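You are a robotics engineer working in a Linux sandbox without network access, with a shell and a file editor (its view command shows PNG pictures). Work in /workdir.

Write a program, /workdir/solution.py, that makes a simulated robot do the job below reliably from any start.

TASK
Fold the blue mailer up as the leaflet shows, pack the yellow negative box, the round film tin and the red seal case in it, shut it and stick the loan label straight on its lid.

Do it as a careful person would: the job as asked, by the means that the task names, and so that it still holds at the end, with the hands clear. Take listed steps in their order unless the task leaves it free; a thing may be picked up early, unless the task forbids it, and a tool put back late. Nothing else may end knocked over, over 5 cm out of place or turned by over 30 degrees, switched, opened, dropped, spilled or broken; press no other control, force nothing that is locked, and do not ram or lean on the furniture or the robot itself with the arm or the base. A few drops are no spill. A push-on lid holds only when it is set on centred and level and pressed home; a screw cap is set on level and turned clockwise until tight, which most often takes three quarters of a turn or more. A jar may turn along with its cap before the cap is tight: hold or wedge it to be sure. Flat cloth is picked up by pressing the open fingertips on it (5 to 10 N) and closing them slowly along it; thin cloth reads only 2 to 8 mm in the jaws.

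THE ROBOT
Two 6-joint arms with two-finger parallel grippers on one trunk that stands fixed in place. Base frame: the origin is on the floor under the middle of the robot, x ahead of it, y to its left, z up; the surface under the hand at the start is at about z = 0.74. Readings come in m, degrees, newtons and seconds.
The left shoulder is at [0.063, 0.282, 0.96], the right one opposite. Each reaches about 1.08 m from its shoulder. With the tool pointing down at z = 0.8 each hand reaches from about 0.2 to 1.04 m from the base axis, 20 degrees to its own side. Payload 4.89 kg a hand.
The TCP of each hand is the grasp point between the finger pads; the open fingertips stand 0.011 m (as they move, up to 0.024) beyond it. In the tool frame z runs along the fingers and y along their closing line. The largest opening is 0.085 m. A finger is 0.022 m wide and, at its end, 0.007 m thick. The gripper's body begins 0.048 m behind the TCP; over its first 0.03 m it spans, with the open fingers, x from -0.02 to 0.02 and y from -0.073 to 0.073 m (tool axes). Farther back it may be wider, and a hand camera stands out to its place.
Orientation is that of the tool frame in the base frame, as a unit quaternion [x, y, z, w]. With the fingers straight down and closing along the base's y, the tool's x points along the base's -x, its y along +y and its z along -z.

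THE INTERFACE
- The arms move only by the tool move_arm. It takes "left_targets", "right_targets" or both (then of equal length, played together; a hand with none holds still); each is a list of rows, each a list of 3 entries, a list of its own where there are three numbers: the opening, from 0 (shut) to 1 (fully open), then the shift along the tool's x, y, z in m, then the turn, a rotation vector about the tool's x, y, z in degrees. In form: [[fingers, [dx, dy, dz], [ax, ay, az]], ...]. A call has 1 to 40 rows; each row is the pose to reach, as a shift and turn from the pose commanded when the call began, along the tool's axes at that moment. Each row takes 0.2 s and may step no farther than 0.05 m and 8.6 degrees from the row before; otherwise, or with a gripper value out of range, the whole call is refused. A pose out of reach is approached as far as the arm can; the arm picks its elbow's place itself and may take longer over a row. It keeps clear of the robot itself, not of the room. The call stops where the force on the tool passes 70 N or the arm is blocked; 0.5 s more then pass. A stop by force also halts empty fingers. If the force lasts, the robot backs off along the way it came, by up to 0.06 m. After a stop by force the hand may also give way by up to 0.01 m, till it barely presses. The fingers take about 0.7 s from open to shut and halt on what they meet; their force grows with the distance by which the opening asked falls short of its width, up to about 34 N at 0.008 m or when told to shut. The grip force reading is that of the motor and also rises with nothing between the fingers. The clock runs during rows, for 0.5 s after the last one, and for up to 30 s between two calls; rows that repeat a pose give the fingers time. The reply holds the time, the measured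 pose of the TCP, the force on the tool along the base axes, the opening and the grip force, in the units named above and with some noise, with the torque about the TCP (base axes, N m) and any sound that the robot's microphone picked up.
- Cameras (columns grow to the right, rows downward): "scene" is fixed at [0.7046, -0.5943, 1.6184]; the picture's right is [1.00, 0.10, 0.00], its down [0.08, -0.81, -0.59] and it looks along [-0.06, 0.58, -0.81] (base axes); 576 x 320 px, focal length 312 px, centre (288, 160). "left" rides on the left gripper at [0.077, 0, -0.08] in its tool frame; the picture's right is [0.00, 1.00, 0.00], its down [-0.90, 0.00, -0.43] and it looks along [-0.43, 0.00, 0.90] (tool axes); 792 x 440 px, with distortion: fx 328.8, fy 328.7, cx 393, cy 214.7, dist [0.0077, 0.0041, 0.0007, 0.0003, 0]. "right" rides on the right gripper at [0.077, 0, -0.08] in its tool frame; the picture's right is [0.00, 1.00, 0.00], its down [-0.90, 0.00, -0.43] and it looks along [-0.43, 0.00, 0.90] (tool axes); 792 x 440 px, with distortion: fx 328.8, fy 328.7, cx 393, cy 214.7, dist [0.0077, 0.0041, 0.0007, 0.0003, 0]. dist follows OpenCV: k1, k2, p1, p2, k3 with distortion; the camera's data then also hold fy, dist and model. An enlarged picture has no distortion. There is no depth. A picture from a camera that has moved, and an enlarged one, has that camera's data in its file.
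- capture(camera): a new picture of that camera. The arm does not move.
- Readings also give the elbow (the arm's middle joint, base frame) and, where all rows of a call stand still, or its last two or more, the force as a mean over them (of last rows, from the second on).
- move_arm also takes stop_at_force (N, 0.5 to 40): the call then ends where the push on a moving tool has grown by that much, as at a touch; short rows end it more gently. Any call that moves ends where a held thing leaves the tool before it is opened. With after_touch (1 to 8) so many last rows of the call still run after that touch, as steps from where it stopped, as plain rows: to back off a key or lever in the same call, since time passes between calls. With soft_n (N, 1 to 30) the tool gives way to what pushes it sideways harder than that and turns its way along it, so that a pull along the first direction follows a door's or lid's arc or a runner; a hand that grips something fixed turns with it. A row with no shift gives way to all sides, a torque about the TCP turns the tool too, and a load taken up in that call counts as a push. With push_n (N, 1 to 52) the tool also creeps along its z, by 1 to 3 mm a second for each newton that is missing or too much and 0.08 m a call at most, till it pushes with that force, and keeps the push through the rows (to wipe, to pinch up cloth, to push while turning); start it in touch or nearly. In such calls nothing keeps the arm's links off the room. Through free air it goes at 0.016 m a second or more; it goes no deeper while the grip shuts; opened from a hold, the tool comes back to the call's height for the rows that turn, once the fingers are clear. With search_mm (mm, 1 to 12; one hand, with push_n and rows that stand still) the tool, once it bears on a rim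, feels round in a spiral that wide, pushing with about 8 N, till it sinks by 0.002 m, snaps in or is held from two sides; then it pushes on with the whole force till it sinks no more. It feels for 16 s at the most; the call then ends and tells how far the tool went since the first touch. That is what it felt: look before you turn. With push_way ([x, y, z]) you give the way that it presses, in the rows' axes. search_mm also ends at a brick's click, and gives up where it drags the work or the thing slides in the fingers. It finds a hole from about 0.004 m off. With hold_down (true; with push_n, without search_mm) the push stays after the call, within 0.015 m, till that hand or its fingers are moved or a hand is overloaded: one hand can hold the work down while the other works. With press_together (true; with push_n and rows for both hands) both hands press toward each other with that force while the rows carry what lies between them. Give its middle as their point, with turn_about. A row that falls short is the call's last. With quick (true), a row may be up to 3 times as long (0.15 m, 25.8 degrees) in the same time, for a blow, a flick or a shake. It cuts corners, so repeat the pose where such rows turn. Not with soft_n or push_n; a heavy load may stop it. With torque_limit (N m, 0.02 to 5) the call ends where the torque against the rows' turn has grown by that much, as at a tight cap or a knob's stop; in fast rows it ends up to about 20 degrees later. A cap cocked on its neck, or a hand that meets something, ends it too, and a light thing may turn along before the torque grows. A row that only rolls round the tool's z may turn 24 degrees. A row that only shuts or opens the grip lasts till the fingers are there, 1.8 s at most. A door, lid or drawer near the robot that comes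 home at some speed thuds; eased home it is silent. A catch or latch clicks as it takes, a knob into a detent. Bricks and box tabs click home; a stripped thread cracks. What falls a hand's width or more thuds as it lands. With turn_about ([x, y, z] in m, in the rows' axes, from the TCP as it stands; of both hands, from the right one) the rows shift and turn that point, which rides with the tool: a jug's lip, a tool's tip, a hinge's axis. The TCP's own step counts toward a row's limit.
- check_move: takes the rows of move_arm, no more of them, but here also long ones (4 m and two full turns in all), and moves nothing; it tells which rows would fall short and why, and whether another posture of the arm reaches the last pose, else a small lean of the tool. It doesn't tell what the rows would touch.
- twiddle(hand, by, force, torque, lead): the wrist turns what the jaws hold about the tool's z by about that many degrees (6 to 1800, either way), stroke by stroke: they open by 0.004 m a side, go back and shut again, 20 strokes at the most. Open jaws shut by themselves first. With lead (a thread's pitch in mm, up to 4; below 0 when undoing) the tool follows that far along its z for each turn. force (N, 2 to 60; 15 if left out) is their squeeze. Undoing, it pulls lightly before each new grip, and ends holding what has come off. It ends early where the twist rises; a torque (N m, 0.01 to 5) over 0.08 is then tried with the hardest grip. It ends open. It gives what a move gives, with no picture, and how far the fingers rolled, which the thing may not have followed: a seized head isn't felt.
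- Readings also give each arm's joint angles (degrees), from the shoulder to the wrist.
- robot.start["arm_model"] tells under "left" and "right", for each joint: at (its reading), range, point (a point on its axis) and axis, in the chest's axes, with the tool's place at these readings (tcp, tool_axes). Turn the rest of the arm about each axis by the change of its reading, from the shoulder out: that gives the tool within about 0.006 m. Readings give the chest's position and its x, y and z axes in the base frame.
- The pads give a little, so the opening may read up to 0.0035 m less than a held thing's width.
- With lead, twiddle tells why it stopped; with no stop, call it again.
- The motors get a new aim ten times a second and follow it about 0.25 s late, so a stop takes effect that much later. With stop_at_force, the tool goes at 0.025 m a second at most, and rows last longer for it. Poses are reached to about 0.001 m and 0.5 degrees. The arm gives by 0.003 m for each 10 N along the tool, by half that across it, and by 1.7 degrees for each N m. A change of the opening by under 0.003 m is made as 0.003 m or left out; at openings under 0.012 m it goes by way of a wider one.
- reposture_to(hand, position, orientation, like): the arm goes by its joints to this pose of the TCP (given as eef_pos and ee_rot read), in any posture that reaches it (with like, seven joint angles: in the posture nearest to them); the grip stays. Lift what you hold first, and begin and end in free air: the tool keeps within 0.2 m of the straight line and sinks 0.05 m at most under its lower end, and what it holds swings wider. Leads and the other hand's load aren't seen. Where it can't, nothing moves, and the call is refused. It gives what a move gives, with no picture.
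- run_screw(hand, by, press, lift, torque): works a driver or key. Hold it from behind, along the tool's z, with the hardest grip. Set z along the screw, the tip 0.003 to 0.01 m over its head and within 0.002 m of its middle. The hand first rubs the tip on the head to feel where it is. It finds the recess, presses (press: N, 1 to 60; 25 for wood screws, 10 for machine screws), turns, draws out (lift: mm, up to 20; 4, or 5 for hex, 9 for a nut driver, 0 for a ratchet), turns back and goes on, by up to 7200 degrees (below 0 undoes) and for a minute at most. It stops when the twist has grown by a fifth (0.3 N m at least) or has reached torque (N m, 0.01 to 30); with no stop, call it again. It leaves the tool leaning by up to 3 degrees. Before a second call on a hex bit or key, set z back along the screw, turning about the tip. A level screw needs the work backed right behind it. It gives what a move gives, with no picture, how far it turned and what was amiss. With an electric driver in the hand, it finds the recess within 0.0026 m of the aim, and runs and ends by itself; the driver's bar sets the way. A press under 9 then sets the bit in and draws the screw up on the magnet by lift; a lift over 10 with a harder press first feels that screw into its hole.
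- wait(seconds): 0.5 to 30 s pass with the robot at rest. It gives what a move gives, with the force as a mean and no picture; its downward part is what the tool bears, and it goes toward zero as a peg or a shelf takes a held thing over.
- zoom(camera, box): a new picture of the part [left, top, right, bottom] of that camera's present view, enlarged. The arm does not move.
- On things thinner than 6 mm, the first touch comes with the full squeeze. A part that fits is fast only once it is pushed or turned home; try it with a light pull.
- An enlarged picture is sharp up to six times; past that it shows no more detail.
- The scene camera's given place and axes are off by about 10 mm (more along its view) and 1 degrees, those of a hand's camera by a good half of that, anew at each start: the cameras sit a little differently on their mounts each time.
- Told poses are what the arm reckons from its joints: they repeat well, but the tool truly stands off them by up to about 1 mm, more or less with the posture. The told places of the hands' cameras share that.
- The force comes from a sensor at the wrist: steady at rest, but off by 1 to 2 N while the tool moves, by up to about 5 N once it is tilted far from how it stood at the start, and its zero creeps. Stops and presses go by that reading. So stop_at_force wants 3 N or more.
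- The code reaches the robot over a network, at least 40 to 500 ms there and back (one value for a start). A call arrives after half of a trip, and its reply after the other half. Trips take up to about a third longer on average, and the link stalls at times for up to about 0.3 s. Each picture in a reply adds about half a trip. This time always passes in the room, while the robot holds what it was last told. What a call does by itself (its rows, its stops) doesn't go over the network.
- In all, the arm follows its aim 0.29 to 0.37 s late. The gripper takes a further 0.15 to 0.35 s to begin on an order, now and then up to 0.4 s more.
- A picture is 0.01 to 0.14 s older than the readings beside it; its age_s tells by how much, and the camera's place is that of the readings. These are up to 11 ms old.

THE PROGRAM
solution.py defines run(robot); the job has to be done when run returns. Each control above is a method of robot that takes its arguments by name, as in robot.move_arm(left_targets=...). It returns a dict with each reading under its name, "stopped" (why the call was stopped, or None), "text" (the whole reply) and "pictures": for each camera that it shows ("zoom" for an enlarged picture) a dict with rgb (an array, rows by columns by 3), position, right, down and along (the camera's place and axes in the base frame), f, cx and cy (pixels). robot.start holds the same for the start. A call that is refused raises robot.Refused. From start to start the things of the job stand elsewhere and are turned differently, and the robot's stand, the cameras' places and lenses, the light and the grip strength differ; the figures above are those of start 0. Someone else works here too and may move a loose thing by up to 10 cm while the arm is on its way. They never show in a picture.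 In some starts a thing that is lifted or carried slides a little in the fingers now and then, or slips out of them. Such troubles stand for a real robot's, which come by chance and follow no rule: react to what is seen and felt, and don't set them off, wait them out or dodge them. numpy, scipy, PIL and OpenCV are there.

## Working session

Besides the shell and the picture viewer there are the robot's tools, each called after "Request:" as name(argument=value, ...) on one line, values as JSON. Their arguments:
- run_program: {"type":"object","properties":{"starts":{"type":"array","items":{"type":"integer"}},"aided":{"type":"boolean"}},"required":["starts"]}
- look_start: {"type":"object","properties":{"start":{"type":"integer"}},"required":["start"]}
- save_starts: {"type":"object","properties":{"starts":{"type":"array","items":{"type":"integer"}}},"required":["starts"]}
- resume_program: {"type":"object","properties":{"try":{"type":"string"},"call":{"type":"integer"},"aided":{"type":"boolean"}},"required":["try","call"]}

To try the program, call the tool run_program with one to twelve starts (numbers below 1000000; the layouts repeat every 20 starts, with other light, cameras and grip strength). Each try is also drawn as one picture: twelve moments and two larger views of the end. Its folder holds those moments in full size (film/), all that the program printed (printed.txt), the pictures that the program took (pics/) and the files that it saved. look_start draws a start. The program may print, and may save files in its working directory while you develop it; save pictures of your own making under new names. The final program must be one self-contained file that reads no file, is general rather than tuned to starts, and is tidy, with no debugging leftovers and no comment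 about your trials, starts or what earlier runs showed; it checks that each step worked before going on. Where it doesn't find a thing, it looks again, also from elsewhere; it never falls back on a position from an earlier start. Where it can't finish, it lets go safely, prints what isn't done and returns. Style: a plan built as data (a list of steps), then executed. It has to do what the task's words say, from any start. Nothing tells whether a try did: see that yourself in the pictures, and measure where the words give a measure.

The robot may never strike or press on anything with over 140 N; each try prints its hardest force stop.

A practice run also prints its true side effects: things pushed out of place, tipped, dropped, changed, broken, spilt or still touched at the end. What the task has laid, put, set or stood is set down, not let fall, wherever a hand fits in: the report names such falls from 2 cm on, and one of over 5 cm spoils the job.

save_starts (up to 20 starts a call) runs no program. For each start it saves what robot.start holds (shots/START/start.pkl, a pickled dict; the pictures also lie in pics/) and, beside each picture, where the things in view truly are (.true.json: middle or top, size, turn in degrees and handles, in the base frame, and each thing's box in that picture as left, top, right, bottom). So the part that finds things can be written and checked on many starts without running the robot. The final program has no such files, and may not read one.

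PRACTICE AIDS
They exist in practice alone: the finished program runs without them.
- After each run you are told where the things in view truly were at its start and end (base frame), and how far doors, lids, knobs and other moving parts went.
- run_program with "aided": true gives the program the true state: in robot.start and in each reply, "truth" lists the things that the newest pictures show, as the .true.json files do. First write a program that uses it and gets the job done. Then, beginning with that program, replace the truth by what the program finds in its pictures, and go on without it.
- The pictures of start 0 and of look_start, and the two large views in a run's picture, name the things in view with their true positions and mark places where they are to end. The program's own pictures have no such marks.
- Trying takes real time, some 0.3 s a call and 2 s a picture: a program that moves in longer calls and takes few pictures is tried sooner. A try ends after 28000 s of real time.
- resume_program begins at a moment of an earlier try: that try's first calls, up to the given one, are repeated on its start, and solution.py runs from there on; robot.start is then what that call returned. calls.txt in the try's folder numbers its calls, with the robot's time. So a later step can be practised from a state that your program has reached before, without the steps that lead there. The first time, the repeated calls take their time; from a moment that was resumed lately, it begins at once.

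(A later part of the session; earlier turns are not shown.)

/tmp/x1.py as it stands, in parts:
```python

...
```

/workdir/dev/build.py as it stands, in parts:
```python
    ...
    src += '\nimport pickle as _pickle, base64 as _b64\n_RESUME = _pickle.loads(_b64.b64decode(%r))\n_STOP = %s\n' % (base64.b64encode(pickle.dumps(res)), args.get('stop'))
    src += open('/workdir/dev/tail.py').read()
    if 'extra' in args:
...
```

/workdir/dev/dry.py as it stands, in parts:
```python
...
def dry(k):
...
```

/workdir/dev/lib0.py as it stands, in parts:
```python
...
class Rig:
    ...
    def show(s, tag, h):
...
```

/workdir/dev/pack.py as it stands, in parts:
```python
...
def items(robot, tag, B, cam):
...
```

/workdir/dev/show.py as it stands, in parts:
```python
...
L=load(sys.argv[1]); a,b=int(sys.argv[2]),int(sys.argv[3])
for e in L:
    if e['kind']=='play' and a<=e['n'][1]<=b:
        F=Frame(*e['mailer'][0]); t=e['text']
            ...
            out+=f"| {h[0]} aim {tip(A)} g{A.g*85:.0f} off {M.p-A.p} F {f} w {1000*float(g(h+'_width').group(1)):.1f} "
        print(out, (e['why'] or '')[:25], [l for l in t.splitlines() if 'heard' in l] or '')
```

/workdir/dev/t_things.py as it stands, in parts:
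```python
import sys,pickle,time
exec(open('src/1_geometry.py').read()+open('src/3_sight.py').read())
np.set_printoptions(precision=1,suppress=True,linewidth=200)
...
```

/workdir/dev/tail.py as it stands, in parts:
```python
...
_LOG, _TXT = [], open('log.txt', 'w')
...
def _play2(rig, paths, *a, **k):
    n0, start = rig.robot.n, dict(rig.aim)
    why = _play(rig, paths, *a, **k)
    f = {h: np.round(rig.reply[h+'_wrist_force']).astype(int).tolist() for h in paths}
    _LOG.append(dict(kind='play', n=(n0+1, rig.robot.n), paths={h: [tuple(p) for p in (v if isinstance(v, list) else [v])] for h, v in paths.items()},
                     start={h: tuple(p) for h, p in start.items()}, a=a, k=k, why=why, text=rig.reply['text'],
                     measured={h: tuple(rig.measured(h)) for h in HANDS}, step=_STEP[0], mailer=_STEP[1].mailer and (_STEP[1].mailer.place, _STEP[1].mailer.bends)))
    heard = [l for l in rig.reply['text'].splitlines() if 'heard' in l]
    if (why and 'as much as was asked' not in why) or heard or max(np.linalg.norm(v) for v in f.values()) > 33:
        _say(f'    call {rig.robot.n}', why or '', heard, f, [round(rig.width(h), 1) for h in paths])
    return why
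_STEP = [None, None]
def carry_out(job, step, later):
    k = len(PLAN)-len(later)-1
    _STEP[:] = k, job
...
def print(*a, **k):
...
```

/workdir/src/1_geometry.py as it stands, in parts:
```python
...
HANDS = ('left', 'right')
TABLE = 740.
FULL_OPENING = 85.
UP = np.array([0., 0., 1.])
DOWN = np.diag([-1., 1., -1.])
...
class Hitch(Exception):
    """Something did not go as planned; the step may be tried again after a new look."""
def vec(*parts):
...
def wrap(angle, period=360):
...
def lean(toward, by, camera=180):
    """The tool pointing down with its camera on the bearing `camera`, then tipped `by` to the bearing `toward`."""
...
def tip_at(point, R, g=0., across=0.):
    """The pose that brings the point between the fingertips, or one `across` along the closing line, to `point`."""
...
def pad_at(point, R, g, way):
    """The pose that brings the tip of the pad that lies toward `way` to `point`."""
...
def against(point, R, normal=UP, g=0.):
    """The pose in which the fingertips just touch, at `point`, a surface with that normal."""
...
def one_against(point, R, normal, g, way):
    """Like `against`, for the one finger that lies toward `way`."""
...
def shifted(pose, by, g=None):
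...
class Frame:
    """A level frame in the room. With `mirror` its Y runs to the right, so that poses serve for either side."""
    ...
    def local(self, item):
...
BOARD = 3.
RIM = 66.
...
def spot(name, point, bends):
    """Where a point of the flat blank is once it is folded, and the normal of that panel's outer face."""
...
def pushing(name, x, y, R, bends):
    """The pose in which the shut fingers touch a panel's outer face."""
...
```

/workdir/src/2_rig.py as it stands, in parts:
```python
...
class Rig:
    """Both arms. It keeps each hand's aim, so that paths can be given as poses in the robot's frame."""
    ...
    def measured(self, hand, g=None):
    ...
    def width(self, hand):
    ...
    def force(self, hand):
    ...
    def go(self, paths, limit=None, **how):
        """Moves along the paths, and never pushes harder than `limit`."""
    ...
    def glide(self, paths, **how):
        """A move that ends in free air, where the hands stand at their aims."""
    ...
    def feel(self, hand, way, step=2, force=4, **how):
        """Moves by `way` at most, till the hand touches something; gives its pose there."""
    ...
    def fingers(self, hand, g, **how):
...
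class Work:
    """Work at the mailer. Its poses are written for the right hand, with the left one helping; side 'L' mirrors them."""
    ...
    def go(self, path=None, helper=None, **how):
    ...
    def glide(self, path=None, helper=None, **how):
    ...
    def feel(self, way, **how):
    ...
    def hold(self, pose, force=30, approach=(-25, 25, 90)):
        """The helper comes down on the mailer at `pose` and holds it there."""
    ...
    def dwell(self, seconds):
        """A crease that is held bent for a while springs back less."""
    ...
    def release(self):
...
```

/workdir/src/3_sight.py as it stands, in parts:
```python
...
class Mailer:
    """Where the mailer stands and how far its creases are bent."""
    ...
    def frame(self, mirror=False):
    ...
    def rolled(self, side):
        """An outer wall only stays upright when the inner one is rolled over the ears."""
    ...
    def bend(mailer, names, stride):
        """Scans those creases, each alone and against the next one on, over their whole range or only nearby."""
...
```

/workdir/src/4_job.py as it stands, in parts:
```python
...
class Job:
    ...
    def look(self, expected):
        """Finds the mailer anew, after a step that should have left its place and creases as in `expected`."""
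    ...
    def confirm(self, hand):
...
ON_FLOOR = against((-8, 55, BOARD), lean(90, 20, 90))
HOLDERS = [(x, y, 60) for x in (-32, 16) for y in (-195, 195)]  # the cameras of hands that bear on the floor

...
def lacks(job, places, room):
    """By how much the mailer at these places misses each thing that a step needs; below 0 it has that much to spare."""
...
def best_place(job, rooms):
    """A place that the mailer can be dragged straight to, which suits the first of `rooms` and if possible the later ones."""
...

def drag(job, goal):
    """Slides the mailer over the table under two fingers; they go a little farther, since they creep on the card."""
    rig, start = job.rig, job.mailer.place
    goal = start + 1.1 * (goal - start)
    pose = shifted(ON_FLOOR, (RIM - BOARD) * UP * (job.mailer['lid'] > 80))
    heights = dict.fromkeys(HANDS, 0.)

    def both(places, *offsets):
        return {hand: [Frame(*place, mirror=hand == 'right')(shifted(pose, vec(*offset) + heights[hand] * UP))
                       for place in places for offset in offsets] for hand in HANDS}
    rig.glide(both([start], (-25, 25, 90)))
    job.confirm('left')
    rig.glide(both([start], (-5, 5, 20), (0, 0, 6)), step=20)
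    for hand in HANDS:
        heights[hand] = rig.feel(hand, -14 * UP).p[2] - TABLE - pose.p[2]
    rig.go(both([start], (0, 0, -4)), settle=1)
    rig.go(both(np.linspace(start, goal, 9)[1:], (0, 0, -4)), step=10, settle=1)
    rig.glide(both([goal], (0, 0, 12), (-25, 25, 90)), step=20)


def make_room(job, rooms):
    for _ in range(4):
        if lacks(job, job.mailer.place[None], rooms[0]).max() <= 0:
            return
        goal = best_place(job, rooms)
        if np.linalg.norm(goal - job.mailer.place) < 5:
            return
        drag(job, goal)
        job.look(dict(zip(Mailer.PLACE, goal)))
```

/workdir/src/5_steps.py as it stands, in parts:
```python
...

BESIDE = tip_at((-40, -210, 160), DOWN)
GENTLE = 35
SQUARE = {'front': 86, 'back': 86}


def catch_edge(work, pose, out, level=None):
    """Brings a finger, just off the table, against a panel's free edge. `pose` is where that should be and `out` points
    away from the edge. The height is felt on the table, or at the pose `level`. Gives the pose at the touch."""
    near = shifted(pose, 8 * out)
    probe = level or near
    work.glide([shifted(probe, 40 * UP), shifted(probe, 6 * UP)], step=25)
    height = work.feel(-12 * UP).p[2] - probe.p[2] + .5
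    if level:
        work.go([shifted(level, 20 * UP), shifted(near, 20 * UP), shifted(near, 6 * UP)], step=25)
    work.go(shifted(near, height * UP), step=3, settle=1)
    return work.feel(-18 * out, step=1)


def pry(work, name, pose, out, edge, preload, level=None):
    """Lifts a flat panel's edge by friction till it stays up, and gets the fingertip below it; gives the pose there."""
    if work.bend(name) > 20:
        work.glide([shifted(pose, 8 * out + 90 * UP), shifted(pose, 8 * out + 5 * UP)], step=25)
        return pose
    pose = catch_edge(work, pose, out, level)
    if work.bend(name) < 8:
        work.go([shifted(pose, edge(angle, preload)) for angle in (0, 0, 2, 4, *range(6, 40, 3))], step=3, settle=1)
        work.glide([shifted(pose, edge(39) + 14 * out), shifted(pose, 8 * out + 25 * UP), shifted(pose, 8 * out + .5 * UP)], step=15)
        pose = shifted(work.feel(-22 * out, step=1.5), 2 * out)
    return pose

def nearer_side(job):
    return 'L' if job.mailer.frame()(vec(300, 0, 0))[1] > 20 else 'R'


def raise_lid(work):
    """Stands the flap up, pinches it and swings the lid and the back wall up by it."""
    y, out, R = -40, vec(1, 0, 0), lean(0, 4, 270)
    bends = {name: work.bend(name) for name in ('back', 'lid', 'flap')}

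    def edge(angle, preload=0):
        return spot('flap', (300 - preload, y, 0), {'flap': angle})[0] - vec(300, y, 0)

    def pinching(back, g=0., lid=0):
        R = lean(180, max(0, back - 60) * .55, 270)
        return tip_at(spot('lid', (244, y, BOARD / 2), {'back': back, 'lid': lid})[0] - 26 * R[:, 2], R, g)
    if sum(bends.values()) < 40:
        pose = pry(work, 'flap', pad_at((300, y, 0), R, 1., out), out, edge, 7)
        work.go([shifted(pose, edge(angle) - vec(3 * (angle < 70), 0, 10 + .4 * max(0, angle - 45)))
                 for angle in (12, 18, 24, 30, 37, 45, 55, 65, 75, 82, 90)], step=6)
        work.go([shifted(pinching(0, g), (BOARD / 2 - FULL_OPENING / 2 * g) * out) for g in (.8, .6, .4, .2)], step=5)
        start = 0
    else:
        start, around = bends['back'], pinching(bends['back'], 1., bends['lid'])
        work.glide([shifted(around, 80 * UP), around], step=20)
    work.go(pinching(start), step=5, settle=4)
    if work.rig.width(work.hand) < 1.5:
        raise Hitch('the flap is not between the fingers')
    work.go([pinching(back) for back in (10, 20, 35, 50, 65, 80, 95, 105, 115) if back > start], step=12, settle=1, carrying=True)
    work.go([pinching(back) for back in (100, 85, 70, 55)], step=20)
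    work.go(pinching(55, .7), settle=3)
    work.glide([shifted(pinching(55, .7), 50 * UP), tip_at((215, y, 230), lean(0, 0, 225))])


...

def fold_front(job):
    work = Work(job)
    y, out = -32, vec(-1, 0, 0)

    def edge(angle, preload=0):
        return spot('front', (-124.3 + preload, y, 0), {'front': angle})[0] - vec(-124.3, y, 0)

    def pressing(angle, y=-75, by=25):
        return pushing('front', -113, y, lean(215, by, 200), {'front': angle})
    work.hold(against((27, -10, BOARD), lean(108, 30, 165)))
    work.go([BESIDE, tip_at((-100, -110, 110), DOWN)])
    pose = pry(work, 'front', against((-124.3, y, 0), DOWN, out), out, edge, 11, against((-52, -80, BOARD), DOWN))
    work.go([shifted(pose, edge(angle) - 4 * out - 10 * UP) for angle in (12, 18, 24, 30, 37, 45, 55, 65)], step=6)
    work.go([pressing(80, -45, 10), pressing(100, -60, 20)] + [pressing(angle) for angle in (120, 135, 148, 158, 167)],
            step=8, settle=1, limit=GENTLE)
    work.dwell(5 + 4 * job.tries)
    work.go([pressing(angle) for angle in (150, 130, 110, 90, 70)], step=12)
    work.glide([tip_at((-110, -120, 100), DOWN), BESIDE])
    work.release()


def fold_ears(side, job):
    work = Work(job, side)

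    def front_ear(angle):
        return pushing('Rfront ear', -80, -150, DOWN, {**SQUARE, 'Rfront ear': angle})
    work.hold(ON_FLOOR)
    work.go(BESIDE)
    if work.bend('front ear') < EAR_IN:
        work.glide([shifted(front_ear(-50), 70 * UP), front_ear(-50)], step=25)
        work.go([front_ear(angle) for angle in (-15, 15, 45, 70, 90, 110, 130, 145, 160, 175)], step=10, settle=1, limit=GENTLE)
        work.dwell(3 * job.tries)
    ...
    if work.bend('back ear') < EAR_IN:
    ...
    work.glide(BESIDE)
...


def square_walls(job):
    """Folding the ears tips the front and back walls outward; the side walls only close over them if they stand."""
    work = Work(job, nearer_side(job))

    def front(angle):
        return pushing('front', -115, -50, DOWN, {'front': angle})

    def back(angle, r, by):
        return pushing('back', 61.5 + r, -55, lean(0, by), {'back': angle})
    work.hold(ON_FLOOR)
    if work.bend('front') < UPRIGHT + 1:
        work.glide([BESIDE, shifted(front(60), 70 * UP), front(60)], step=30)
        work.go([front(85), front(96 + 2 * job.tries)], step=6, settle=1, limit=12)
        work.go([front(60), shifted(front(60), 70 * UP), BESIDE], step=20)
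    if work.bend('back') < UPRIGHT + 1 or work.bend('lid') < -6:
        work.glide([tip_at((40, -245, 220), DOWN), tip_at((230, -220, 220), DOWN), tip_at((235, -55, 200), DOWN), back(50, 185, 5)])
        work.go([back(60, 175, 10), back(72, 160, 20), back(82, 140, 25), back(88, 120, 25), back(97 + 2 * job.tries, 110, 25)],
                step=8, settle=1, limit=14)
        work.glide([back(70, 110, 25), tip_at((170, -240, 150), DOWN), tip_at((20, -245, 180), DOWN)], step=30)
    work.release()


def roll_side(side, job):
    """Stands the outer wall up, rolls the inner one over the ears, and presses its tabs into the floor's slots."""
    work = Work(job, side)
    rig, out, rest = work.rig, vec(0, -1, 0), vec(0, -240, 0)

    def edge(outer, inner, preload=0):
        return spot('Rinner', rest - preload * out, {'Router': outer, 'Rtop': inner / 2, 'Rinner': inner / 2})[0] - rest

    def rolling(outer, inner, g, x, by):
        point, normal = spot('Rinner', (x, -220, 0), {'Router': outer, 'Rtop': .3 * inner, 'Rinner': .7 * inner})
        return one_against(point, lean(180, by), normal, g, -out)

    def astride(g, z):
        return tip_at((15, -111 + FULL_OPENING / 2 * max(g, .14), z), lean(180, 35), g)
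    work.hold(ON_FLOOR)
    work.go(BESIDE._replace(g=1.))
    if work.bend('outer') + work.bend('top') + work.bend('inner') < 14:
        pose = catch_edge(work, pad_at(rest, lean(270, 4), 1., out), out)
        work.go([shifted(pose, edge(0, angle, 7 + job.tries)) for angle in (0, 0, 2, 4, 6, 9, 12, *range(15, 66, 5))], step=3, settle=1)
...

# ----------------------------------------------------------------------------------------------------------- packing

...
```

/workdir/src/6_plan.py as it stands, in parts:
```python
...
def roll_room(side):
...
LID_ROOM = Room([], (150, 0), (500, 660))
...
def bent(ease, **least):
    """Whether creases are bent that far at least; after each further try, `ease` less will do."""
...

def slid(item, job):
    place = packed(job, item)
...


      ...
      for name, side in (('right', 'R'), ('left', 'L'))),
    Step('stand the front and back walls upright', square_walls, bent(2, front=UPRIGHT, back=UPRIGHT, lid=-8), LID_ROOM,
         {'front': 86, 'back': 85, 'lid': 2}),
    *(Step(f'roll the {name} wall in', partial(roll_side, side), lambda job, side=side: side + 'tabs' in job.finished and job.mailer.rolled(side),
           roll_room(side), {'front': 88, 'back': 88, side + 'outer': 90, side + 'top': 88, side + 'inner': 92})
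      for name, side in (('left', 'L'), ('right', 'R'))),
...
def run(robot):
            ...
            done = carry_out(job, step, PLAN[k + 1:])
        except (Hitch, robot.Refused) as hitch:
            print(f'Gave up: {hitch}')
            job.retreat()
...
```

```bash
cd /workdir; cat > dev/ed.py <<'E'
def sub(f, a, b, n=1):
    s=open(f).read(); assert s.count(a)>=1, (f,a); assert n!=1 or s.count(a)==1,(f,a,s.count(a)); open(f,'w').write(s.replace(a,b))
def between(f, a, b, new):
    s=open(f).read(); i=s.index(a); j=s.index(b,i); open(f,'w').write(s[:i]+new+s[j:])
G,R,S,J,T,P=[f'/workdir/src/{n}.py' for n in ('1_geometry','2_rig','3_sight','4_job','5_steps','6_plan')]
E
python3 - <<'E'
exec(open('/workdir/dev/ed.py').read())
between(J,'def drag(job, goal):','def make_room','''def dragging(mailer, side):
    """Where a finger bears to drag the mailer: far out, or it would not turn it. The pose is that of the left side."""
    if 8 < mailer[side + 'outer'] and not mailer.rolled(side):
        return ON_FLOOR
    return tip_at((-8, 105, RIM) if mailer.rolled(side) else (-8, 145, BOARD), lean(90, 0, 90))


def drag(job, goal):
    """Slides the mailer over the table under two fingers; they go a little farther, since they creep on the card."""
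    rig, start = job.rig, job.mailer.place
    goal = start + 1.08 * (goal - start)
    poses = {hand: dragging(job.mailer, side) for hand, side in zip(HANDS, 'LR')}

    def both(places, *offsets):
        return {hand: [Frame(*place, mirror=hand == 'right')(shifted(pose, vec(*offset))) for place in places for offset in offsets]
                for hand, pose in poses.items()}
    rig.glide(both([start], (-25, 15, 90)))
    job.confirm('left')
    rig.glide(both([start], (-5, 3, 20), (0, 0, 6)), step=20)
    for hand, pose in poses.items():
        poses[hand] = shifted(pose, (rig.feel(hand, -14 * UP).p[2] - TABLE - pose.p[2]) * UP)
    rig.go(both([start], (0, 0, -4)), settle=1)
    rig.go(both(np.linspace(start, goal, 9)[1:], (0, 0, -4)), step=10, settle=1)
    rig.glide(both([goal], (0, 0, 12), (-25, 15, 90)), step=20)


''')
between(J,'def make_room',"        job.look(dict(zip(Mailer.PLACE, goal)))",'''def make_room(job, rooms):
    last = np.inf
    for _ in range(4):
        place = job.mailer.place
        if lacks(job, place[None], rooms[0]).max() <= 0 or np.linalg.norm(place - last) < 3:
            return
        goal, last = best_place(job, rooms), place
        if np.linalg.norm(goal - place) < 5:
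            return
        drag(job, goal)
''')
sub(J,"HOLDERS = [(x, y, 60) for x in (-32, 16) for y in (-195, 195)]  # the cameras of hands that bear on the floor",
      "HOLDERS = [(x, y, 60) for x in (-32, 16) for y in (-195, 195)]  # the cameras of hands that bear on the mailer")

between(T,'BESIDE = tip_at','def nearer_side','''BESIDE = tip_at((-40, -210, 160), DOWN)
GENTLE = 35
SQUARE = {'front': 86, 'back': 86}
EAR_IN = 72
UPRIGHT = 84


def pry(work, pose, out, edge, highest, level=None):
    """Lifts a flat panel's edge by the friction of one pad, and so far that it stays up a little.

    `pose` has that pad on the table at the edge, and `out` points away from the edge. `edge(angle, preload)` is the
    edge's way. The table's height is felt beside the edge, or on the panel at the pose `level`.
    """
    near = shifted(pose, 8 * out)
    probe = level or near
    work.glide([shifted(probe, 40 * UP), shifted(probe, 6 * UP)], step=25)
    pose = shifted(pose, (work.feel(-12 * UP).p[2] - probe.p[2] + .5) * UP)
    work.go([shifted(level, 15 * UP), shifted(near, 15 * UP), shifted(near, 6 * UP)] if level else shifted(near, 3 * UP), step=25)
    free = work.rig.force(work.hand)
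    lift = [shifted(pose, edge(angle, 8 + work.job.tries)) for angle in (0, 0, 0, 2, 4, *range(6, highest + 1, 3))]
    work.go([shifted(pose, 8 * out)] * 2 + lift, step=3, settle=1)
    caught = np.linalg.norm(work.rig.force(work.hand) - free) > 2.5
    work.glide([shifted(pose, edge(highest) + 16 * out), shifted(pose, edge(highest)[2] * UP + 8 * out)], step=15)
    if not caught:
        raise Hitch('the edge has slipped off the finger')


''')
sub(T,'''        pose = pry(work, 'flap', pad_at((300, y, 0), R, 1., out), out, edge, 7)
''','''        pose = pad_at((300, y, 0), R, 1., out)
        if bends['flap'] < 10:
            pry(work, pose, out, edge, 39)
        else:
            work.glide(shifted(pose, 8 * out + 90 * UP))
        work.glide(shifted(pose, 8 * out + 3 * UP), step=15)
''')
between(T,'def fold_front','def fold_ears','''def fold_front(job):
    work = Work(job)
    y, out, R = -60, vec(-1, 0, 0), lean(180, 4, 270)

    def edge(angle, preload=0):
        return spot('front', (-124.3 + preload, y, 0), {'front': angle})[0] - vec(-124.3, y, 0)

    def pressing(angle, y=-75, by=25):
        return pushing('front', -113, y, lean(215, by, 200), {'front': angle})
    work.hold(against((27, -10, BOARD), lean(108, 30, 165)))
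    work.go(BESIDE)
    if work.bend('front') < 20:
        work.go(tip_at((-70, -110, 130), R, 1.))
        pry(work, pad_at((-124.3, y, 0), R, 1., out), out, edge, 63, pad_at((-68, y - 20, BOARD), R, 1., out))
    under = against((-124.3, y, 0), DOWN, out)
    work.glide([shifted(work.frame.local(work.rig.aim[work.hand]), vec(-10, 0, 30)), shifted(under, 10 * out + 100 * UP),
                shifted(under, 10 * out + 6 * UP)], step=25)
    work.go([shifted(under, edge(angle) - 4 * out - 10 * UP) for angle in (18, 24, 30, 37, 45, 55, 65)], step=6)
    work.go([pressing(80, y, 10), pressing(100, y, 20)] + [pressing(angle) for angle in (120, 135, 148, 158, 167)],
            step=8, settle=1, limit=GENTLE)
    work.dwell(5 + 4 * job.tries)
    work.go([pressing(angle) for angle in (150, 130, 110, 90, 70)], step=12)
    work.glide([tip_at((-110, -120, 100), DOWN), BESIDE])
    work.release()


''')
between(T,'def square_walls','# ----------------------------------------------------------------------------------------------------------- packing','''def square_walls(job):
    """The side walls only fit between front and back walls that stand, and don't lean in; the ears' folding tips them out.

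    They are pushed in till their ears meet the floor, which straightens the lid too, and are then eased back from inside.
    """
    work = Work(job, nearer_side(job))
    slanted = lean(180, 25)

    def front(angle):
        return pushing('front', -115, -50, DOWN, {'front': angle})

    def back(angle, r, by):
        return pushing('back', 61.5 + r, -55, lean(0, by), {'back': angle})

    def inside(name, x, R):
        points = (spot(name, (x, -45, BOARD), {name: angle}) for angle in (108, 96, 87.5, 87.5, 87.5, 108))
        return [against(point, R, -normal) for point, normal in points]
    work.hold(ON_FLOOR)
    work.go(BESIDE)
    if work.bend('front') < UPRIGHT + 1:
        work.glide([shifted(front(60), 70 * UP), front(60)], step=30)
        work.go([front(85), front(96 + 2 * job.tries)], step=6, settle=1, limit=12)
        work.go([front(60), shifted(front(60), 70 * UP), BESIDE], step=20)
    if work.bend('back') < UPRIGHT + 1 or work.bend('lid') < -6:
        work.glide([tip_at((40, -245, 220), DOWN), tip_at((230, -220, 220), DOWN), tip_at((235, -55, 200), DOWN), back(50, 185, 5)])
        work.go([back(60, 175, 10), back(72, 160, 20), back(82, 140, 25), back(88, 120, 25), back(97 + 2 * job.tries, 110, 25)],
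                step=8, settle=1, limit=14)
        work.glide([back(70, 110, 25), tip_at((170, -240, 150), DOWN), tip_at((20, -245, 180), DOWN), BESIDE], step=30)
    work.glide(tip_at((0, -45, 100), slanted))
    work.go(inside('back', 115, slanted) + inside('front', -115, DOWN), step=12)
    work.glide([tip_at((-35, -45, 110), DOWN), BESIDE])
    work.release()


ROLLING = lean(180, 35)


def stand_side(work):
    """Stands the outer wall up and bends the inner one in; it ends with the open fingers astride them."""
    out, rest = vec(0, -1, 0), vec(0, -240, 0)

    def edge(inner, preload=0, outer=0):
        return spot('Rinner', rest - preload * out, {'Router': outer, 'Rtop': inner / 2, 'Rinner': inner / 2})[0] - rest

    def rolling(outer, inner, g, x, by):
        point, normal = spot('Rinner', (x, -220, 0), {'Router': outer, 'Rtop': .3 * inner, 'Rinner': .7 * inner})
        return one_against(point, lean(180, by), normal, g, -out)
    work.go(BESIDE._replace(g=1.))
    if work.bend('top') + work.bend('inner') > 90:
        path = [pad_at(spot('Router', (15, -163, -2), {'Router': angle})[0], ROLLING, 1., out)
                for angle in np.linspace(work.bend('outer') - 15, 90, 5)]
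        work.glide([shifted(path[0], 70 * UP), path[0]], step=25)
        work.go(path + [rolling(90, 120, .7, 15, 35)], step=8, settle=1, limit=GENTLE)
        return
    if work.bend('outer') + work.bend('top') + work.bend('inner') < 14:
        pry(work, pad_at(rest, lean(270, 4), 1., out), out, edge, 66)
        work.go(shifted(pad_at(rest, lean(270, 4), 1., out), 8 * out + 85 * UP))
    under = tip_at(rest + 10 * out, DOWN)
    work.glide([shifted(under, 3 * out + 90 * UP), shifted(under, 3 * out + 90 * UP), shifted(under, 3 * out + 6 * UP)], step=20)
    work.go([shifted(under, edge(inner, 0, outer) - 20 * UP)
             for outer, inner in ((0, 26), (0, 30), (2, 42), (6, 52), (12, 55), (20, 55), (30, 55))]
            + [rolling(*stage) for stage in ((45, 55, 0, 4, 8), (60, 55, 0, 9, 16), (75, 55, .35, 14, 26), (90, 55, .7, 15, 35),
                                             (90, 80, .7, 15, 35), (90, 100, .7, 15, 35), (90, 120, .7, 15, 35))], step=8, settle=1)


def roll_side(side, job):
    """Rolls the inner wall over the ears, pinches it so that its tabs stand over the floor's slots, and presses them in."""
    work, rig = Work(job, side), job.rig

    def astride(g, z):
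        return tip_at((15, -111 + FULL_OPENING / 2 * max(g, .14), z), ROLLING, g)
    work.hold(ON_FLOOR)
    stand_side(work)
    work.release()
    for g, z in ((.55, 44), (.45, 36), (.35, 31), (.25, 28)):
        work.go(astride(g, z), step=5, settle=2)
    rig.clicked = False
    for g in (.04, 0., .06, 0.):
        work.go(astride(g, 27), settle=5)
        if rig.width(work.hand) < 12.5:
            for z in (1, -4, -8):
                work.go(astride(g, z), step=3, settle=2)
                if rig.clicked:
                    break
            rig.go({work.hand: rig.measured(work.hand)})
        rig.fingers(work.hand, .26)
        if rig.clicked:
            job.finished.add(side + 'tabs')
            break
        work.go(astride(.26, 30), step=5)
    rig.fingers(work.hand, 1.)
    work.glide([shifted(astride(.04, 27), 90 * UP, 1.), BESIDE._replace(g=1.)], step=25)


''')
sub(P,'''def slid(item, job):''','''def squared(job):
    slack = 1.5 * max(0, job.tries - 1)
    return all(UPRIGHT - slack < job.mailer[name] < 90.5 + slack for name in SQUARE) and job.mailer['lid'] > -8 - slack


def locked(side, job):
    return side + 'tabs' in job.finished and job.mailer.rolled(side)


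def slid(item, job):''')
sub(P,"square_walls, bent(2, front=UPRIGHT, back=UPRIGHT, lid=-8), LID_ROOM,\n         {'front': 86, 'back': 85, 'lid': 2}),","square_walls, squared, LID_ROOM, {'front': 88, 'back': 88, 'lid': 0}),")
sub(P,"lambda job, side=side: side + 'tabs' in job.finished and job.mailer.rolled(side),\n           roll_room(side), {","partial(locked, side), roll_room(side),\n           {")
sub(P,"side + 'top': 88, side + 'inner': 92}","side + 'top': 90, side + 'inner': 90}")
sub(P,"        except (Hitch, robot.Refused) as hitch:\n            print(f'Gave up: {hitch}')","        except Exception as trouble:\n            print(f'Gave up: {trouble!r}')")
E
cat dev/dry.py; cat dev/reach.py
```

```text
"""kinematic dry run of the whole plan on given layouts: reach, joint ranges, clearances"""
import sys, glob, json, pickle, time
sys.path.insert(0,'/workdir/dev')
import model as M
from scipy.spatial import cKDTree
exec(''.join(open(f).read() for f in sorted(glob.glob('/workdir/src/[1-6]_*.py'))))
np.set_printoptions(precision=0,suppress=True,linewidth=200)
def lay(k):
    T={}
    for f in glob.glob(f'/workdir/shots/{k}/pics/*.true.json'):
        for t in json.load(open(f))['things']: T[t['name']]=t
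    return T
class Mock:
    class Refused(Exception): pass
    def __init__(s,k):
        s.start=pickle.load(open(f'/workdir/shots/{k}/start.pkl','rb')); s.r=dict(s.start); s.rows=[]; s.clock=0
        s.P={h:(1000*np.array(s.r[h+'_eef_pos']),Rotation.from_quat(s.r[h+'_ee_rot']).as_matrix(),1.) for h in HANDS}
    def move_arm(s,**k):
        T={h:k[h+'_targets'] for h in HANDS if h+'_targets' in k}; n={len(v) for v in T.values()}; assert len(n)==1 and 1<=max(n)<=40
        P0=dict(s.P); s.clock+=.7
        for i in range(max(n)):
            d=0
            for h,v in T.items():
                g,dp,dr=v[i]; p,R,_=P0[h]; new=(p+R@dp*1000,R@Rotation.from_rotvec(dr,True).as_matrix(),g); assert 0<=g<=1,g
                d=max(d,np.linalg.norm(new[0]-s.P[h][0])); assert d<=50 and np.degrees(Rotation.from_matrix(s.P[h][1].T@new[1]).magnitude())<8.6
                s.P[h]=new
            s.clock+=max(.2,d/25*('stop_at_force' in k)); s.rows.append((STEP[0],dict(s.P),JOB[0].mailer,sys._getframe(1) and where()))
        for h in HANDS: s.r[h+'_eef_pos']=s.P[h][0]/1000; s.r[h+'_ee_rot']=Rotation.from_matrix(s.P[h][1]).as_quat(); s.r[h+'_width']=max(.003,s.P[h][2]*.085+.009*(.3<s.P[h][2]<.6))
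        s.r.update(stopped=None,text='click'); return dict(s.r)
    def check_move(s,**k): return dict(text='ok')
    def wait(s,seconds): s.clock+=seconds; return dict(s.r)
def where():
    f=sys._getframe(2)
    while f and (f.f_code.co_name in ('move_arm','play','go','glide','feel','rise','fingers','bear','_feel','hold','release','<dictcomp>')): f=f.f_back
    return f'{f.f_code.co_name}:{f.f_lineno}'
STEP=[0]; JOB=[None]; W={}
def _feel(rig,hand,way,step=2,force=4,**how):
    rig.go({hand:shifted(rig.aim[hand],way*(1-6/np.linalg.norm(way)) if np.linalg.norm(way)>40 else way*.45)},step=step,limit=4); return rig.aim[hand]
Rig.feel=_feel
def _look(job,expected): job.park(); job.mailer=job.mailer.changed(expected); job.robot.clock+=2
Job.look=_look; Job.view=lambda *a,**k: None; Job.in_place=lambda *a: True
def track(v,b,e,*a,**k): return b,1.
def locate(views,look,around,radius,*a,**k):
    for it in ITEMS:
        if look is it.look and radius>40 : return Frame(*W[it.name][:3],around[2])
    if look is FELT: return Frame(*W['tray'],around[2])
    return Frame(*around[:2],0,around[2])
def locate_label(views,around,radius): return Frame(*W['label'],around[2])
def find_blank(views): return Mailer(W['box'],{n:0. for n in PANELS if n!='floor'})
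def calibrate(views,m): return m,{h:np.zeros(6) for h in HANDS},1.
def packed(job,item,*a): return W['in'].get(item.name)
def label_on_lid(job,views): return vec(0,0,0)
def setup(k):
    T=lay(k); c=lambda n:np.array(T[n]['centre'][:2])*1000
    W['box']=(*c('blue mailer'),T['blue mailer']['yaw']+90); W['label']=(*c('loan label'),T['loan label']['yaw']+90); W['in']={}
    n=next(n for n in ('pine loan tray','round film tin') if n in T) if 'pine loan tray' in T or 'round film tin' in T else None
    if n: W['tray']=(*c(n),T[n]['yaw'])
    else:
        n=next(n for n in ('red seal case','yellow negative box') if n in T); y=T[n]['yaw']; W['tray']=(*(c(n)+(81 if n[0]=='r' else -81)*vec(cos(y+90),sin(y+90))),y)
    F=Frame(*W['tray'])
    for it,y in zip(ITEMS,(80,0,-81)): W[it.name]=(*F(vec(0,y,0))[:2],wrap(F.yaw,180))
def dry(k):
    setup(k); robot=Mock(k); job=JOB[0]=Job(robot); times=[]
    for i,step in enumerate(PLAN):
        STEP[0]=i; t=robot.clock
        if step.room: make_room(job,[step.room]+[o.room for o in PLAN[i+1:] if o.room][:3])
        step.do(job); job.look(step.expected); times.append(round(robot.clock-t))
        for it in ITEMS:
            if step.name.startswith('pack the '+it.name): W['in'][it.name]=vec(*it.spot,0)
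    return robot,job,times
RANGE=np.array([M.ARM['left']['range'][j] for j in M.J],float)
if __name__=='__main__':
  for k in map(int,sys.argv[1:]):
    robot,job,times=dry(k); print(k,'time',round(robot.clock),times if len(sys.argv)<3 else '')
    q={h:None for h in HANDS}; bad={}; last={}; C={}; L={}
    def note(key,val):
        bad[key]=min(bad.get(key,1e9),val)
    for step,P,m,w in robot.rows:
        for h in HANDS:
            if last.get(h) is P[h]: continue
            last[h]=P[h]; old=q[h]; q[h],e=M.ik(h,P[h][0]/1000,P[h][1],q[h])
            if e>1e-3: note((step,w,h[0],'reach'),-e*1000)
            if old is not None and abs(q[h]-old).max()>25: note((step,w,h[0],'jump'),-abs(q[h]-old).max())
            rg=np.array([M.ARM[h]['range'][j] for j in M.J],float); mg=np.minimum(q[h]-rg[:,0],rg[:,1]-q[h])
            if mg.min()<5: note((step,w,h[0],'joint%d'%(mg.argmin()+1)),mg.min())
            pts,pad=M.hand(P[h]); lk=M.linkpts(h,q[h])*1000; C[h]=np.vstack([np.c_[pts[::4],0*pts[::4,0]],lk]); L[h]=lk
            if job.tray and step>0:
              for nm,(fr,mid,half,ht) in zip(('tray','feeder'),job.obstacles()):
                if (nm=='tray' and w.split(':')[0] in('pick','set_down','let_go')) or (nm=='feeder' and w.startswith('peel')): continue
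                l=fr.local(C[h][:,:3]); d=np.c_[abs(l[:,:2]-mid)-half,C[h][:,2]-TABLE-ht]; d=np.linalg.norm(d.clip(0),axis=1)+d.max(1).clip(None,0)-C[h][:,3]
                if d.min()<6: note((step,w,h[0],nm),d.min())
            z=(np.r_[pts[~pad,2],lk[14:,2]-lk[14:,3]]).min()-TABLE
            if z<8: note((step,w,h[0],'table'),z)
        a,b=C['left'],C['right']; hb=b[:,3]==0
        gap=min((cKDTree(b[hb,:3]).query(a[:,:3])[0]-a[:,3]).min(),(np.linalg.norm(a[:,None,:3]-L['right'][None,:,:3],axis=-1)-a[:,None,3]-L['right'][None,:,3]).min())
        if gap<12: note((step,w,'','arms'),gap)
    print('   '+'; '.join('%d %s %s %s %.0f'%(*key,v) for key,v in bad.items()))
import sys
sys.argv=['x']
exec(open('/workdir/dev/dry.py').read().split("if __name__")[0])
import base64
REC=[]; _p=Rig.play
def play(rig,paths,*a,**k):
    w=where()
    for h,v in paths.items():
        for p in (v if isinstance(v,list) else [v]): REC.append((STEP[0],h,w,p))
    return _p(rig,paths,*a,**k)
Rig.play=play
out={}
for k,place in ((12,(505,5,-12)),(2,(513,-115,0)),(3,(513,45,12)),(19,(601,130,12)),(16,(593,-175,0)),(14,(560,-80,-10))):
    setup(k); robot=Mock(k); job=JOB[0]=Job(robot); REC.clear()
    for i,step in enumerate(PLAN):
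        STEP[0]=i
        if i==1: job.mailer=Mailer(place,job.mailer.bends)
        if i==17: job.mailer=Mailer((max(572,place[0]),*place[1:]),job.mailer.bends)
        step.do(job); job.look(step.expected)
        for it in ITEMS:
            if step.name.startswith('pack the '+it.name): W['in'][it.name]=vec(*it.spot,0)
    L={h:[] for h in HANDS}
    for s,h,w,p in REC:
        if s and (not L[h] or np.linalg.norm(L[h][-1][2][0]-p.p)>25 or np.trace(L[h][-1][2][1].T@p.R)<2.98): L[h].append((s,w,(p.p,p.R,p.g)))
    out[k]=place,L; print(k,{h:len(v) for h,v in L.items()})
open('/tmp/x1.py','w').write('''
import pickle,base64
def run(robot):
    OUT=pickle.loads(base64.b64decode(%r))
    job=Job(robot); rig=job.rig; T={t['name']:t for t in robot.start['truth']}; x=T['loan label']['centre'][0]
    for k in ((12,2) if x>.55 and x<.6 else (3,19) if x<.55 else (16,14)):
        place,L=OUT[k]
        rig.glide({'left':looking((620,330,TABLE),480,180,5),'right':looking((620,-330,TABLE),480,180,5)})
        for h in HANDS:
            l=L[h]
            while l:
                n=1; d=a=0; prev=rig.aim[h]
                for n,(s,w,p) in enumerate(l[:40]):
                    d+=np.linalg.norm(p[0]-prev[0]); a+=np.degrees(Rotation.from_matrix(prev[1].T@p[1]).magnitude()); prev=p
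                    if d>3700 or a>650: n-=1; break
                part,l=l[:n+1],l[n+1:]
                t=robot.check_move(**{h+'_targets':rig.targets(h,[Pose(*p) for _,_,p in part])})['text']
                if 'fall short' in t:
                    rows=[int(q) for q in re.findall(r'\\d+',t.split('(')[0])]
                    print(k,place,h,[part[q-1][:2] for q in rows],t.split('(')[1][:90])
'''%base64.b64encode(pickle.dumps(out)))
```

```bash
cd /workdir; python3 - <<'E'
exec(open('/workdir/dev/ed.py').read())
between(T,'''    rig.clicked = False
    for g in (.04''','''    rig.fingers(work.hand, 1.)
    work.glide([shifted(astride''','''    rig.clicked = False
    work.go(astride(.04, 27), settle=5)
    for again in range(3):
        if again:
            rig.fingers(work.hand, .45)
            rig.fingers(work.hand, 0.)
        if rig.width(work.hand) < 12.5:
            for z in (-3, -8):
                if z == -3 or not rig.clicked:
                    work.go(astride(rig.aim[work.hand].g, z), step=3, settle=3)
            rig.go({work.hand: rig.measured(work.hand)})
        if rig.clicked:
            job.finished.add(side + 'tabs')
            break
''')
sub(T,'''            for z in (-3, -8):
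                if z == -3 or not rig.clicked:
                    work.go(astride(rig.aim[work.hand].g, z), step=3, settle=3)
''','''            work.go(astride(rig.aim[work.hand].g, -3), step=3, settle=3)
            if not rig.clicked:
                work.go(astride(rig.aim[work.hand].g, -8), step=3, settle=5)
''')
sub('dev/dry.py',"Rig.feel=_feel","Rig.feel=_feel; Rig.force=lambda rig,h: vec(rig.aim[h].p[2],0,0)")
# harness: truth trace
sub('dev/tail.py',"""    heard = [l for l in""","""    if _STEP[0] is not None and _STEP[0] >= _TRACE and rig.robot._r.start.get('truth') and min(rig.aim[h].p[2] for h in paths) < TABLE+190:
        r = rig.robot.capture(camera='scene'); _LOG[-1]['truth'] = r.get('truth')
    heard = [l for l in""")
sub('dev/tail.py',"_STEP = [None, None]\n","_STEP = [None, None]\n_TRACE = 6\n")
sub('dev/show.py',"""        print(out, (e""","""        if e.get('truth'):
            TT={t['name']:t for t in e['truth']}; now={short(n):round(t['now']) for n,t in TT.items() if 'now' in t and n.startswith('blue')}
            for n,t in TT.items():
                if n in('blue mailer','loan label','yellow negative box','round film tin','red seal case'): now[n.split()[-1]]=tuple(np.r_[F.local(1000*vec(*t['centre'])),wrap(t['yaw']-F.yaw+90*(n[0]=='b'),180)].round().astype(int).tolist())
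            ch={k:v for k,v in now.items() if k not in LAST or abs(np.array(v)-LAST[k]).max()>1}; LAST.update(ch); out+=' '.join(f'{k}={v}' for k,v in ch.items()).replace(', ',',')
        print(out, (e""")
sub('dev/show.py',"for e in L:\n","LAST={}\nshort=lambda n:n.replace('blue mailer ', '').replace('right ', 'R').replace('left ', 'L').replace('wall top', 'top').replace(' wall', '').replace('lid wing', 'wing').replace('tuck ', '')\nfor e in L:\n")
E
for k in 0 3 9 14; do OMP_NUM_THREADS=1 python3 dev/dry.py $k > /tmp/d$k.txt 2>&1 & done; wait; cat /tmp/d0.txt /tmp/d3.txt /tmp/d9.txt /tmp/d14.txt
```

```text
0 time 946 [18, 107, 62, 70, 54, 53, 79, 62, 38, 19, 36, 19, 37, 35, 35, 35, 32, 71, 83]
   2 pry:937  arms 9; 2 pry:938  arms 8
3 time 915 [19, 105, 62, 54, 54, 53, 62, 81, 38, 19, 36, 19, 37, 35, 35, 35, 32, 56, 83]
   2 pry:937  arms 9; 2 pry:938  arms 8; 17 peel:1364 r joint3 5
9 time 924 [19, 106, 62, 71, 54, 53, 62, 79, 36, 19, 35, 19, 35, 35, 35, 35, 32, 56, 83]
   2 pry:937  arms 9; 2 pry:938  arms 8; 17 peel:1364 r joint3 3; 17 peel:1365 r joint3 5
14 time 914 [19, 107, 62, 54, 54, 53, 62, 79, 38, 19, 36, 19, 37, 35, 35, 35, 32, 56, 83]
   2 pry:937  arms 9; 2 pry:938  arms 8; 17 peel:1364 r joint3 1; 17 peel:1365 r joint3 2
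```

```bash
cd /workdir; sed -i "s/y, out, R = -60, vec(-1, 0, 0), lean(180, 4, 270)/y, out, R = -68, vec(-1, 0, 0), lean(180, 4, 270)/; s/pad_at((-68, y - 20, BOARD), R, 1., out)/pad_at((-68, -80, BOARD), R, 1., out)/" src/5_steps.py; OMP_NUM_THREADS=1 python3 dev/dry.py 12; python3 dev/build.py
```

```text
12 time 929 [19, 104, 62, 54, 54, 53, 79, 62, 38, 19, 37, 19, 37, 35, 35, 35, 32, 74, 83]
   2 pry:937  arms 9; 2 pry:938  arms 8; 17 peel:1364 r joint3 -0; 17 peel:1365 r joint3 2
```

```bash
cd /workdir; sed -n '935,939p' solution.py; cat > /tmp/a.py <<'E'
import sys; sys.argv=['x']
exec(open('/workdir/dev/dry.py').read().split("if __name__")[0])
robot,job,times=dry(12)
for step,P,m,w in robot.rows:
    if step==2 and w.startswith('pry'):
        a,_=M.hand(P['left']); b,_=M.hand(P['right']); d,i=cKDTree(a).query(b); j=d.argmin(); F=m.frame()
        print(w,round(d[j]),F.local(b[j]),F.local(a[i[j]]),F.local(P['right'][0]))
E
python3 /tmp/a.py | awk 'NR%4==0'; sed -n '1,60p' dev/model.py | grep -n "def hand" -A22
```

```text
    near = shifted(pose, 8 * out)
    probe = level or near
    work.glide([shifted(probe, 40 * UP), shifted(probe, 6 * UP)], step=25)
    pose = shifted(pose, (work.feel(-12 * UP).p[2] - probe.p[2] + .5) * UP)
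    work.go([shifted(level, 15 * UP), shifted(near, 15 * UP), shifted(near, 6 * UP)] if level else shifted(near, 3 * UP), step=25)
pry:937 35 [-10. -26. 141.] [ -0. -19. 108.] [-26. -80.  57.]
pry:938 5 [-10. -26. 105.] [ -8. -22. 105.] [-26. -80.  21.]
pry:939 18 [-32. -22. 115.] [-20. -20. 102.] [-48. -76.  31.]
pry:942 33 [-25. -52.  99.] [-20. -20. 102.] [-91. -68.  17.]
pry:942 32 [-21. -52. 101.] [-16. -20. 103.] [-85. -68.  15.]
pry:942 30 [-11. -52. 105.] [ -4. -23. 106.] [-75. -68.  15.]
pry:942 30 [-10. -52. 105.] [ -4. -23. 106.] [-75. -68.  18.]
pry:942 29 [ -7. -52. 107.] [ -1. -23. 107.] [-73. -68.  29.]
pry:942 28 [ -2. -52. 109.] [  3. -24. 108.] [-69. -68.  40.]
pry:942 27 [  5. -52. 110.] [ 11. -26. 110.] [-63. -68.  49.]
pry:942 27 [ 14. -52. 110.] [ 11. -26. 110.] [-55. -68.  58.]
pry:942 28 [ 17. -52. 100.] [ 13. -24. 102.] [-46. -68.  64.]
pry:944 30 [ -7. -52. 111.] [ -1. -23. 107.] [-78. -68.  71.]
50:def handpts(g):
51-    """tool frame, mm; returns points and a flag for the pads"""
52-    g = round(g, 2)
53-    if g in _H: return _H[g]
54-    w = 42.5*g; L = tiplen(g); ky = np.interp(g, [0, .5, 1], [62, 67, 70]); kz = -np.interp(g, [0, .5, 1], [62, 76, 90])
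55-    P, pad = [], []
56-    for s in (1, -1):
57-        p = prism([(s*w, L), (s*(w+4.5), L), (s*(w+10), L-6), (s*(w+10), L-37), (s*w, L-37)], 11, 2.5); P.append(p); pad += [True]*len(p)
58-        p = prism([(s*(w+10), L-37), (s*(w+31), L-45), (s*ky, kz), (s*36, -85), (s*8, -48), (s*(w+3), L-40)], 16, 4); P.append(p); pad += [False]*len(p)
59-    q = [prism([(-20, -48), (20, -48), (40, -75), (38, -100), (-38, -100), (-40, -75)], 20, 6)]
60-    q.append(np.array([(38*math.cos(a), 38*math.sin(a), -z) for a in np.linspace(0, 6.283, 24) for z in range(100, 316, 10)]))
```

```bash
cd /workdir; sed -n '60,68p' dev/model.py; sed -i "s/pad_at((-68, -80, BOARD), R, 1., out)/pad_at((-68, -94, BOARD), R, 1., out)/" src/5_steps.py; OMP_NUM_THREADS=1 python3 dev/dry.py 12; python3 dev/build.py
```

```text
    q.append(np.array([(38*math.cos(a), 38*math.sin(a), -z) for a in np.linspace(0, 6.283, 24) for z in range(100, 316, 10)]))
    q.append(prism([(-22, -83), (22, -83), (22, -120), (-22, -120)], 12, 6)+[-42, 0, 0])
    q.append(prism([(-22, -82), (22, -82), (22, -115), (-22, -115)], 17, 6)+[82, 0, 0])
    q.append(prism([(-15, -105), (15, -105), (15, -125), (-15, -125)], 14, 6)+[52, 0, 0])
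    for p in q: P.append(p); pad += [False]*len(p)
    _H[g] = np.vstack(P), np.array(pad); return _H[g]
def place(tip, R, g=0, off=(0, 0)):
    return np.array(tip, float)-R@[off[0], off[1], tiplen(g)], R, g
def hand(pose):
12 time 929 [19, 104, 62, 54, 54, 53, 79, 62, 38, 19, 37, 19, 37, 35, 35, 35, 32, 74, 83]
   17 peel:1364 r joint3 -0; 17 peel:1365 r joint3 2
```

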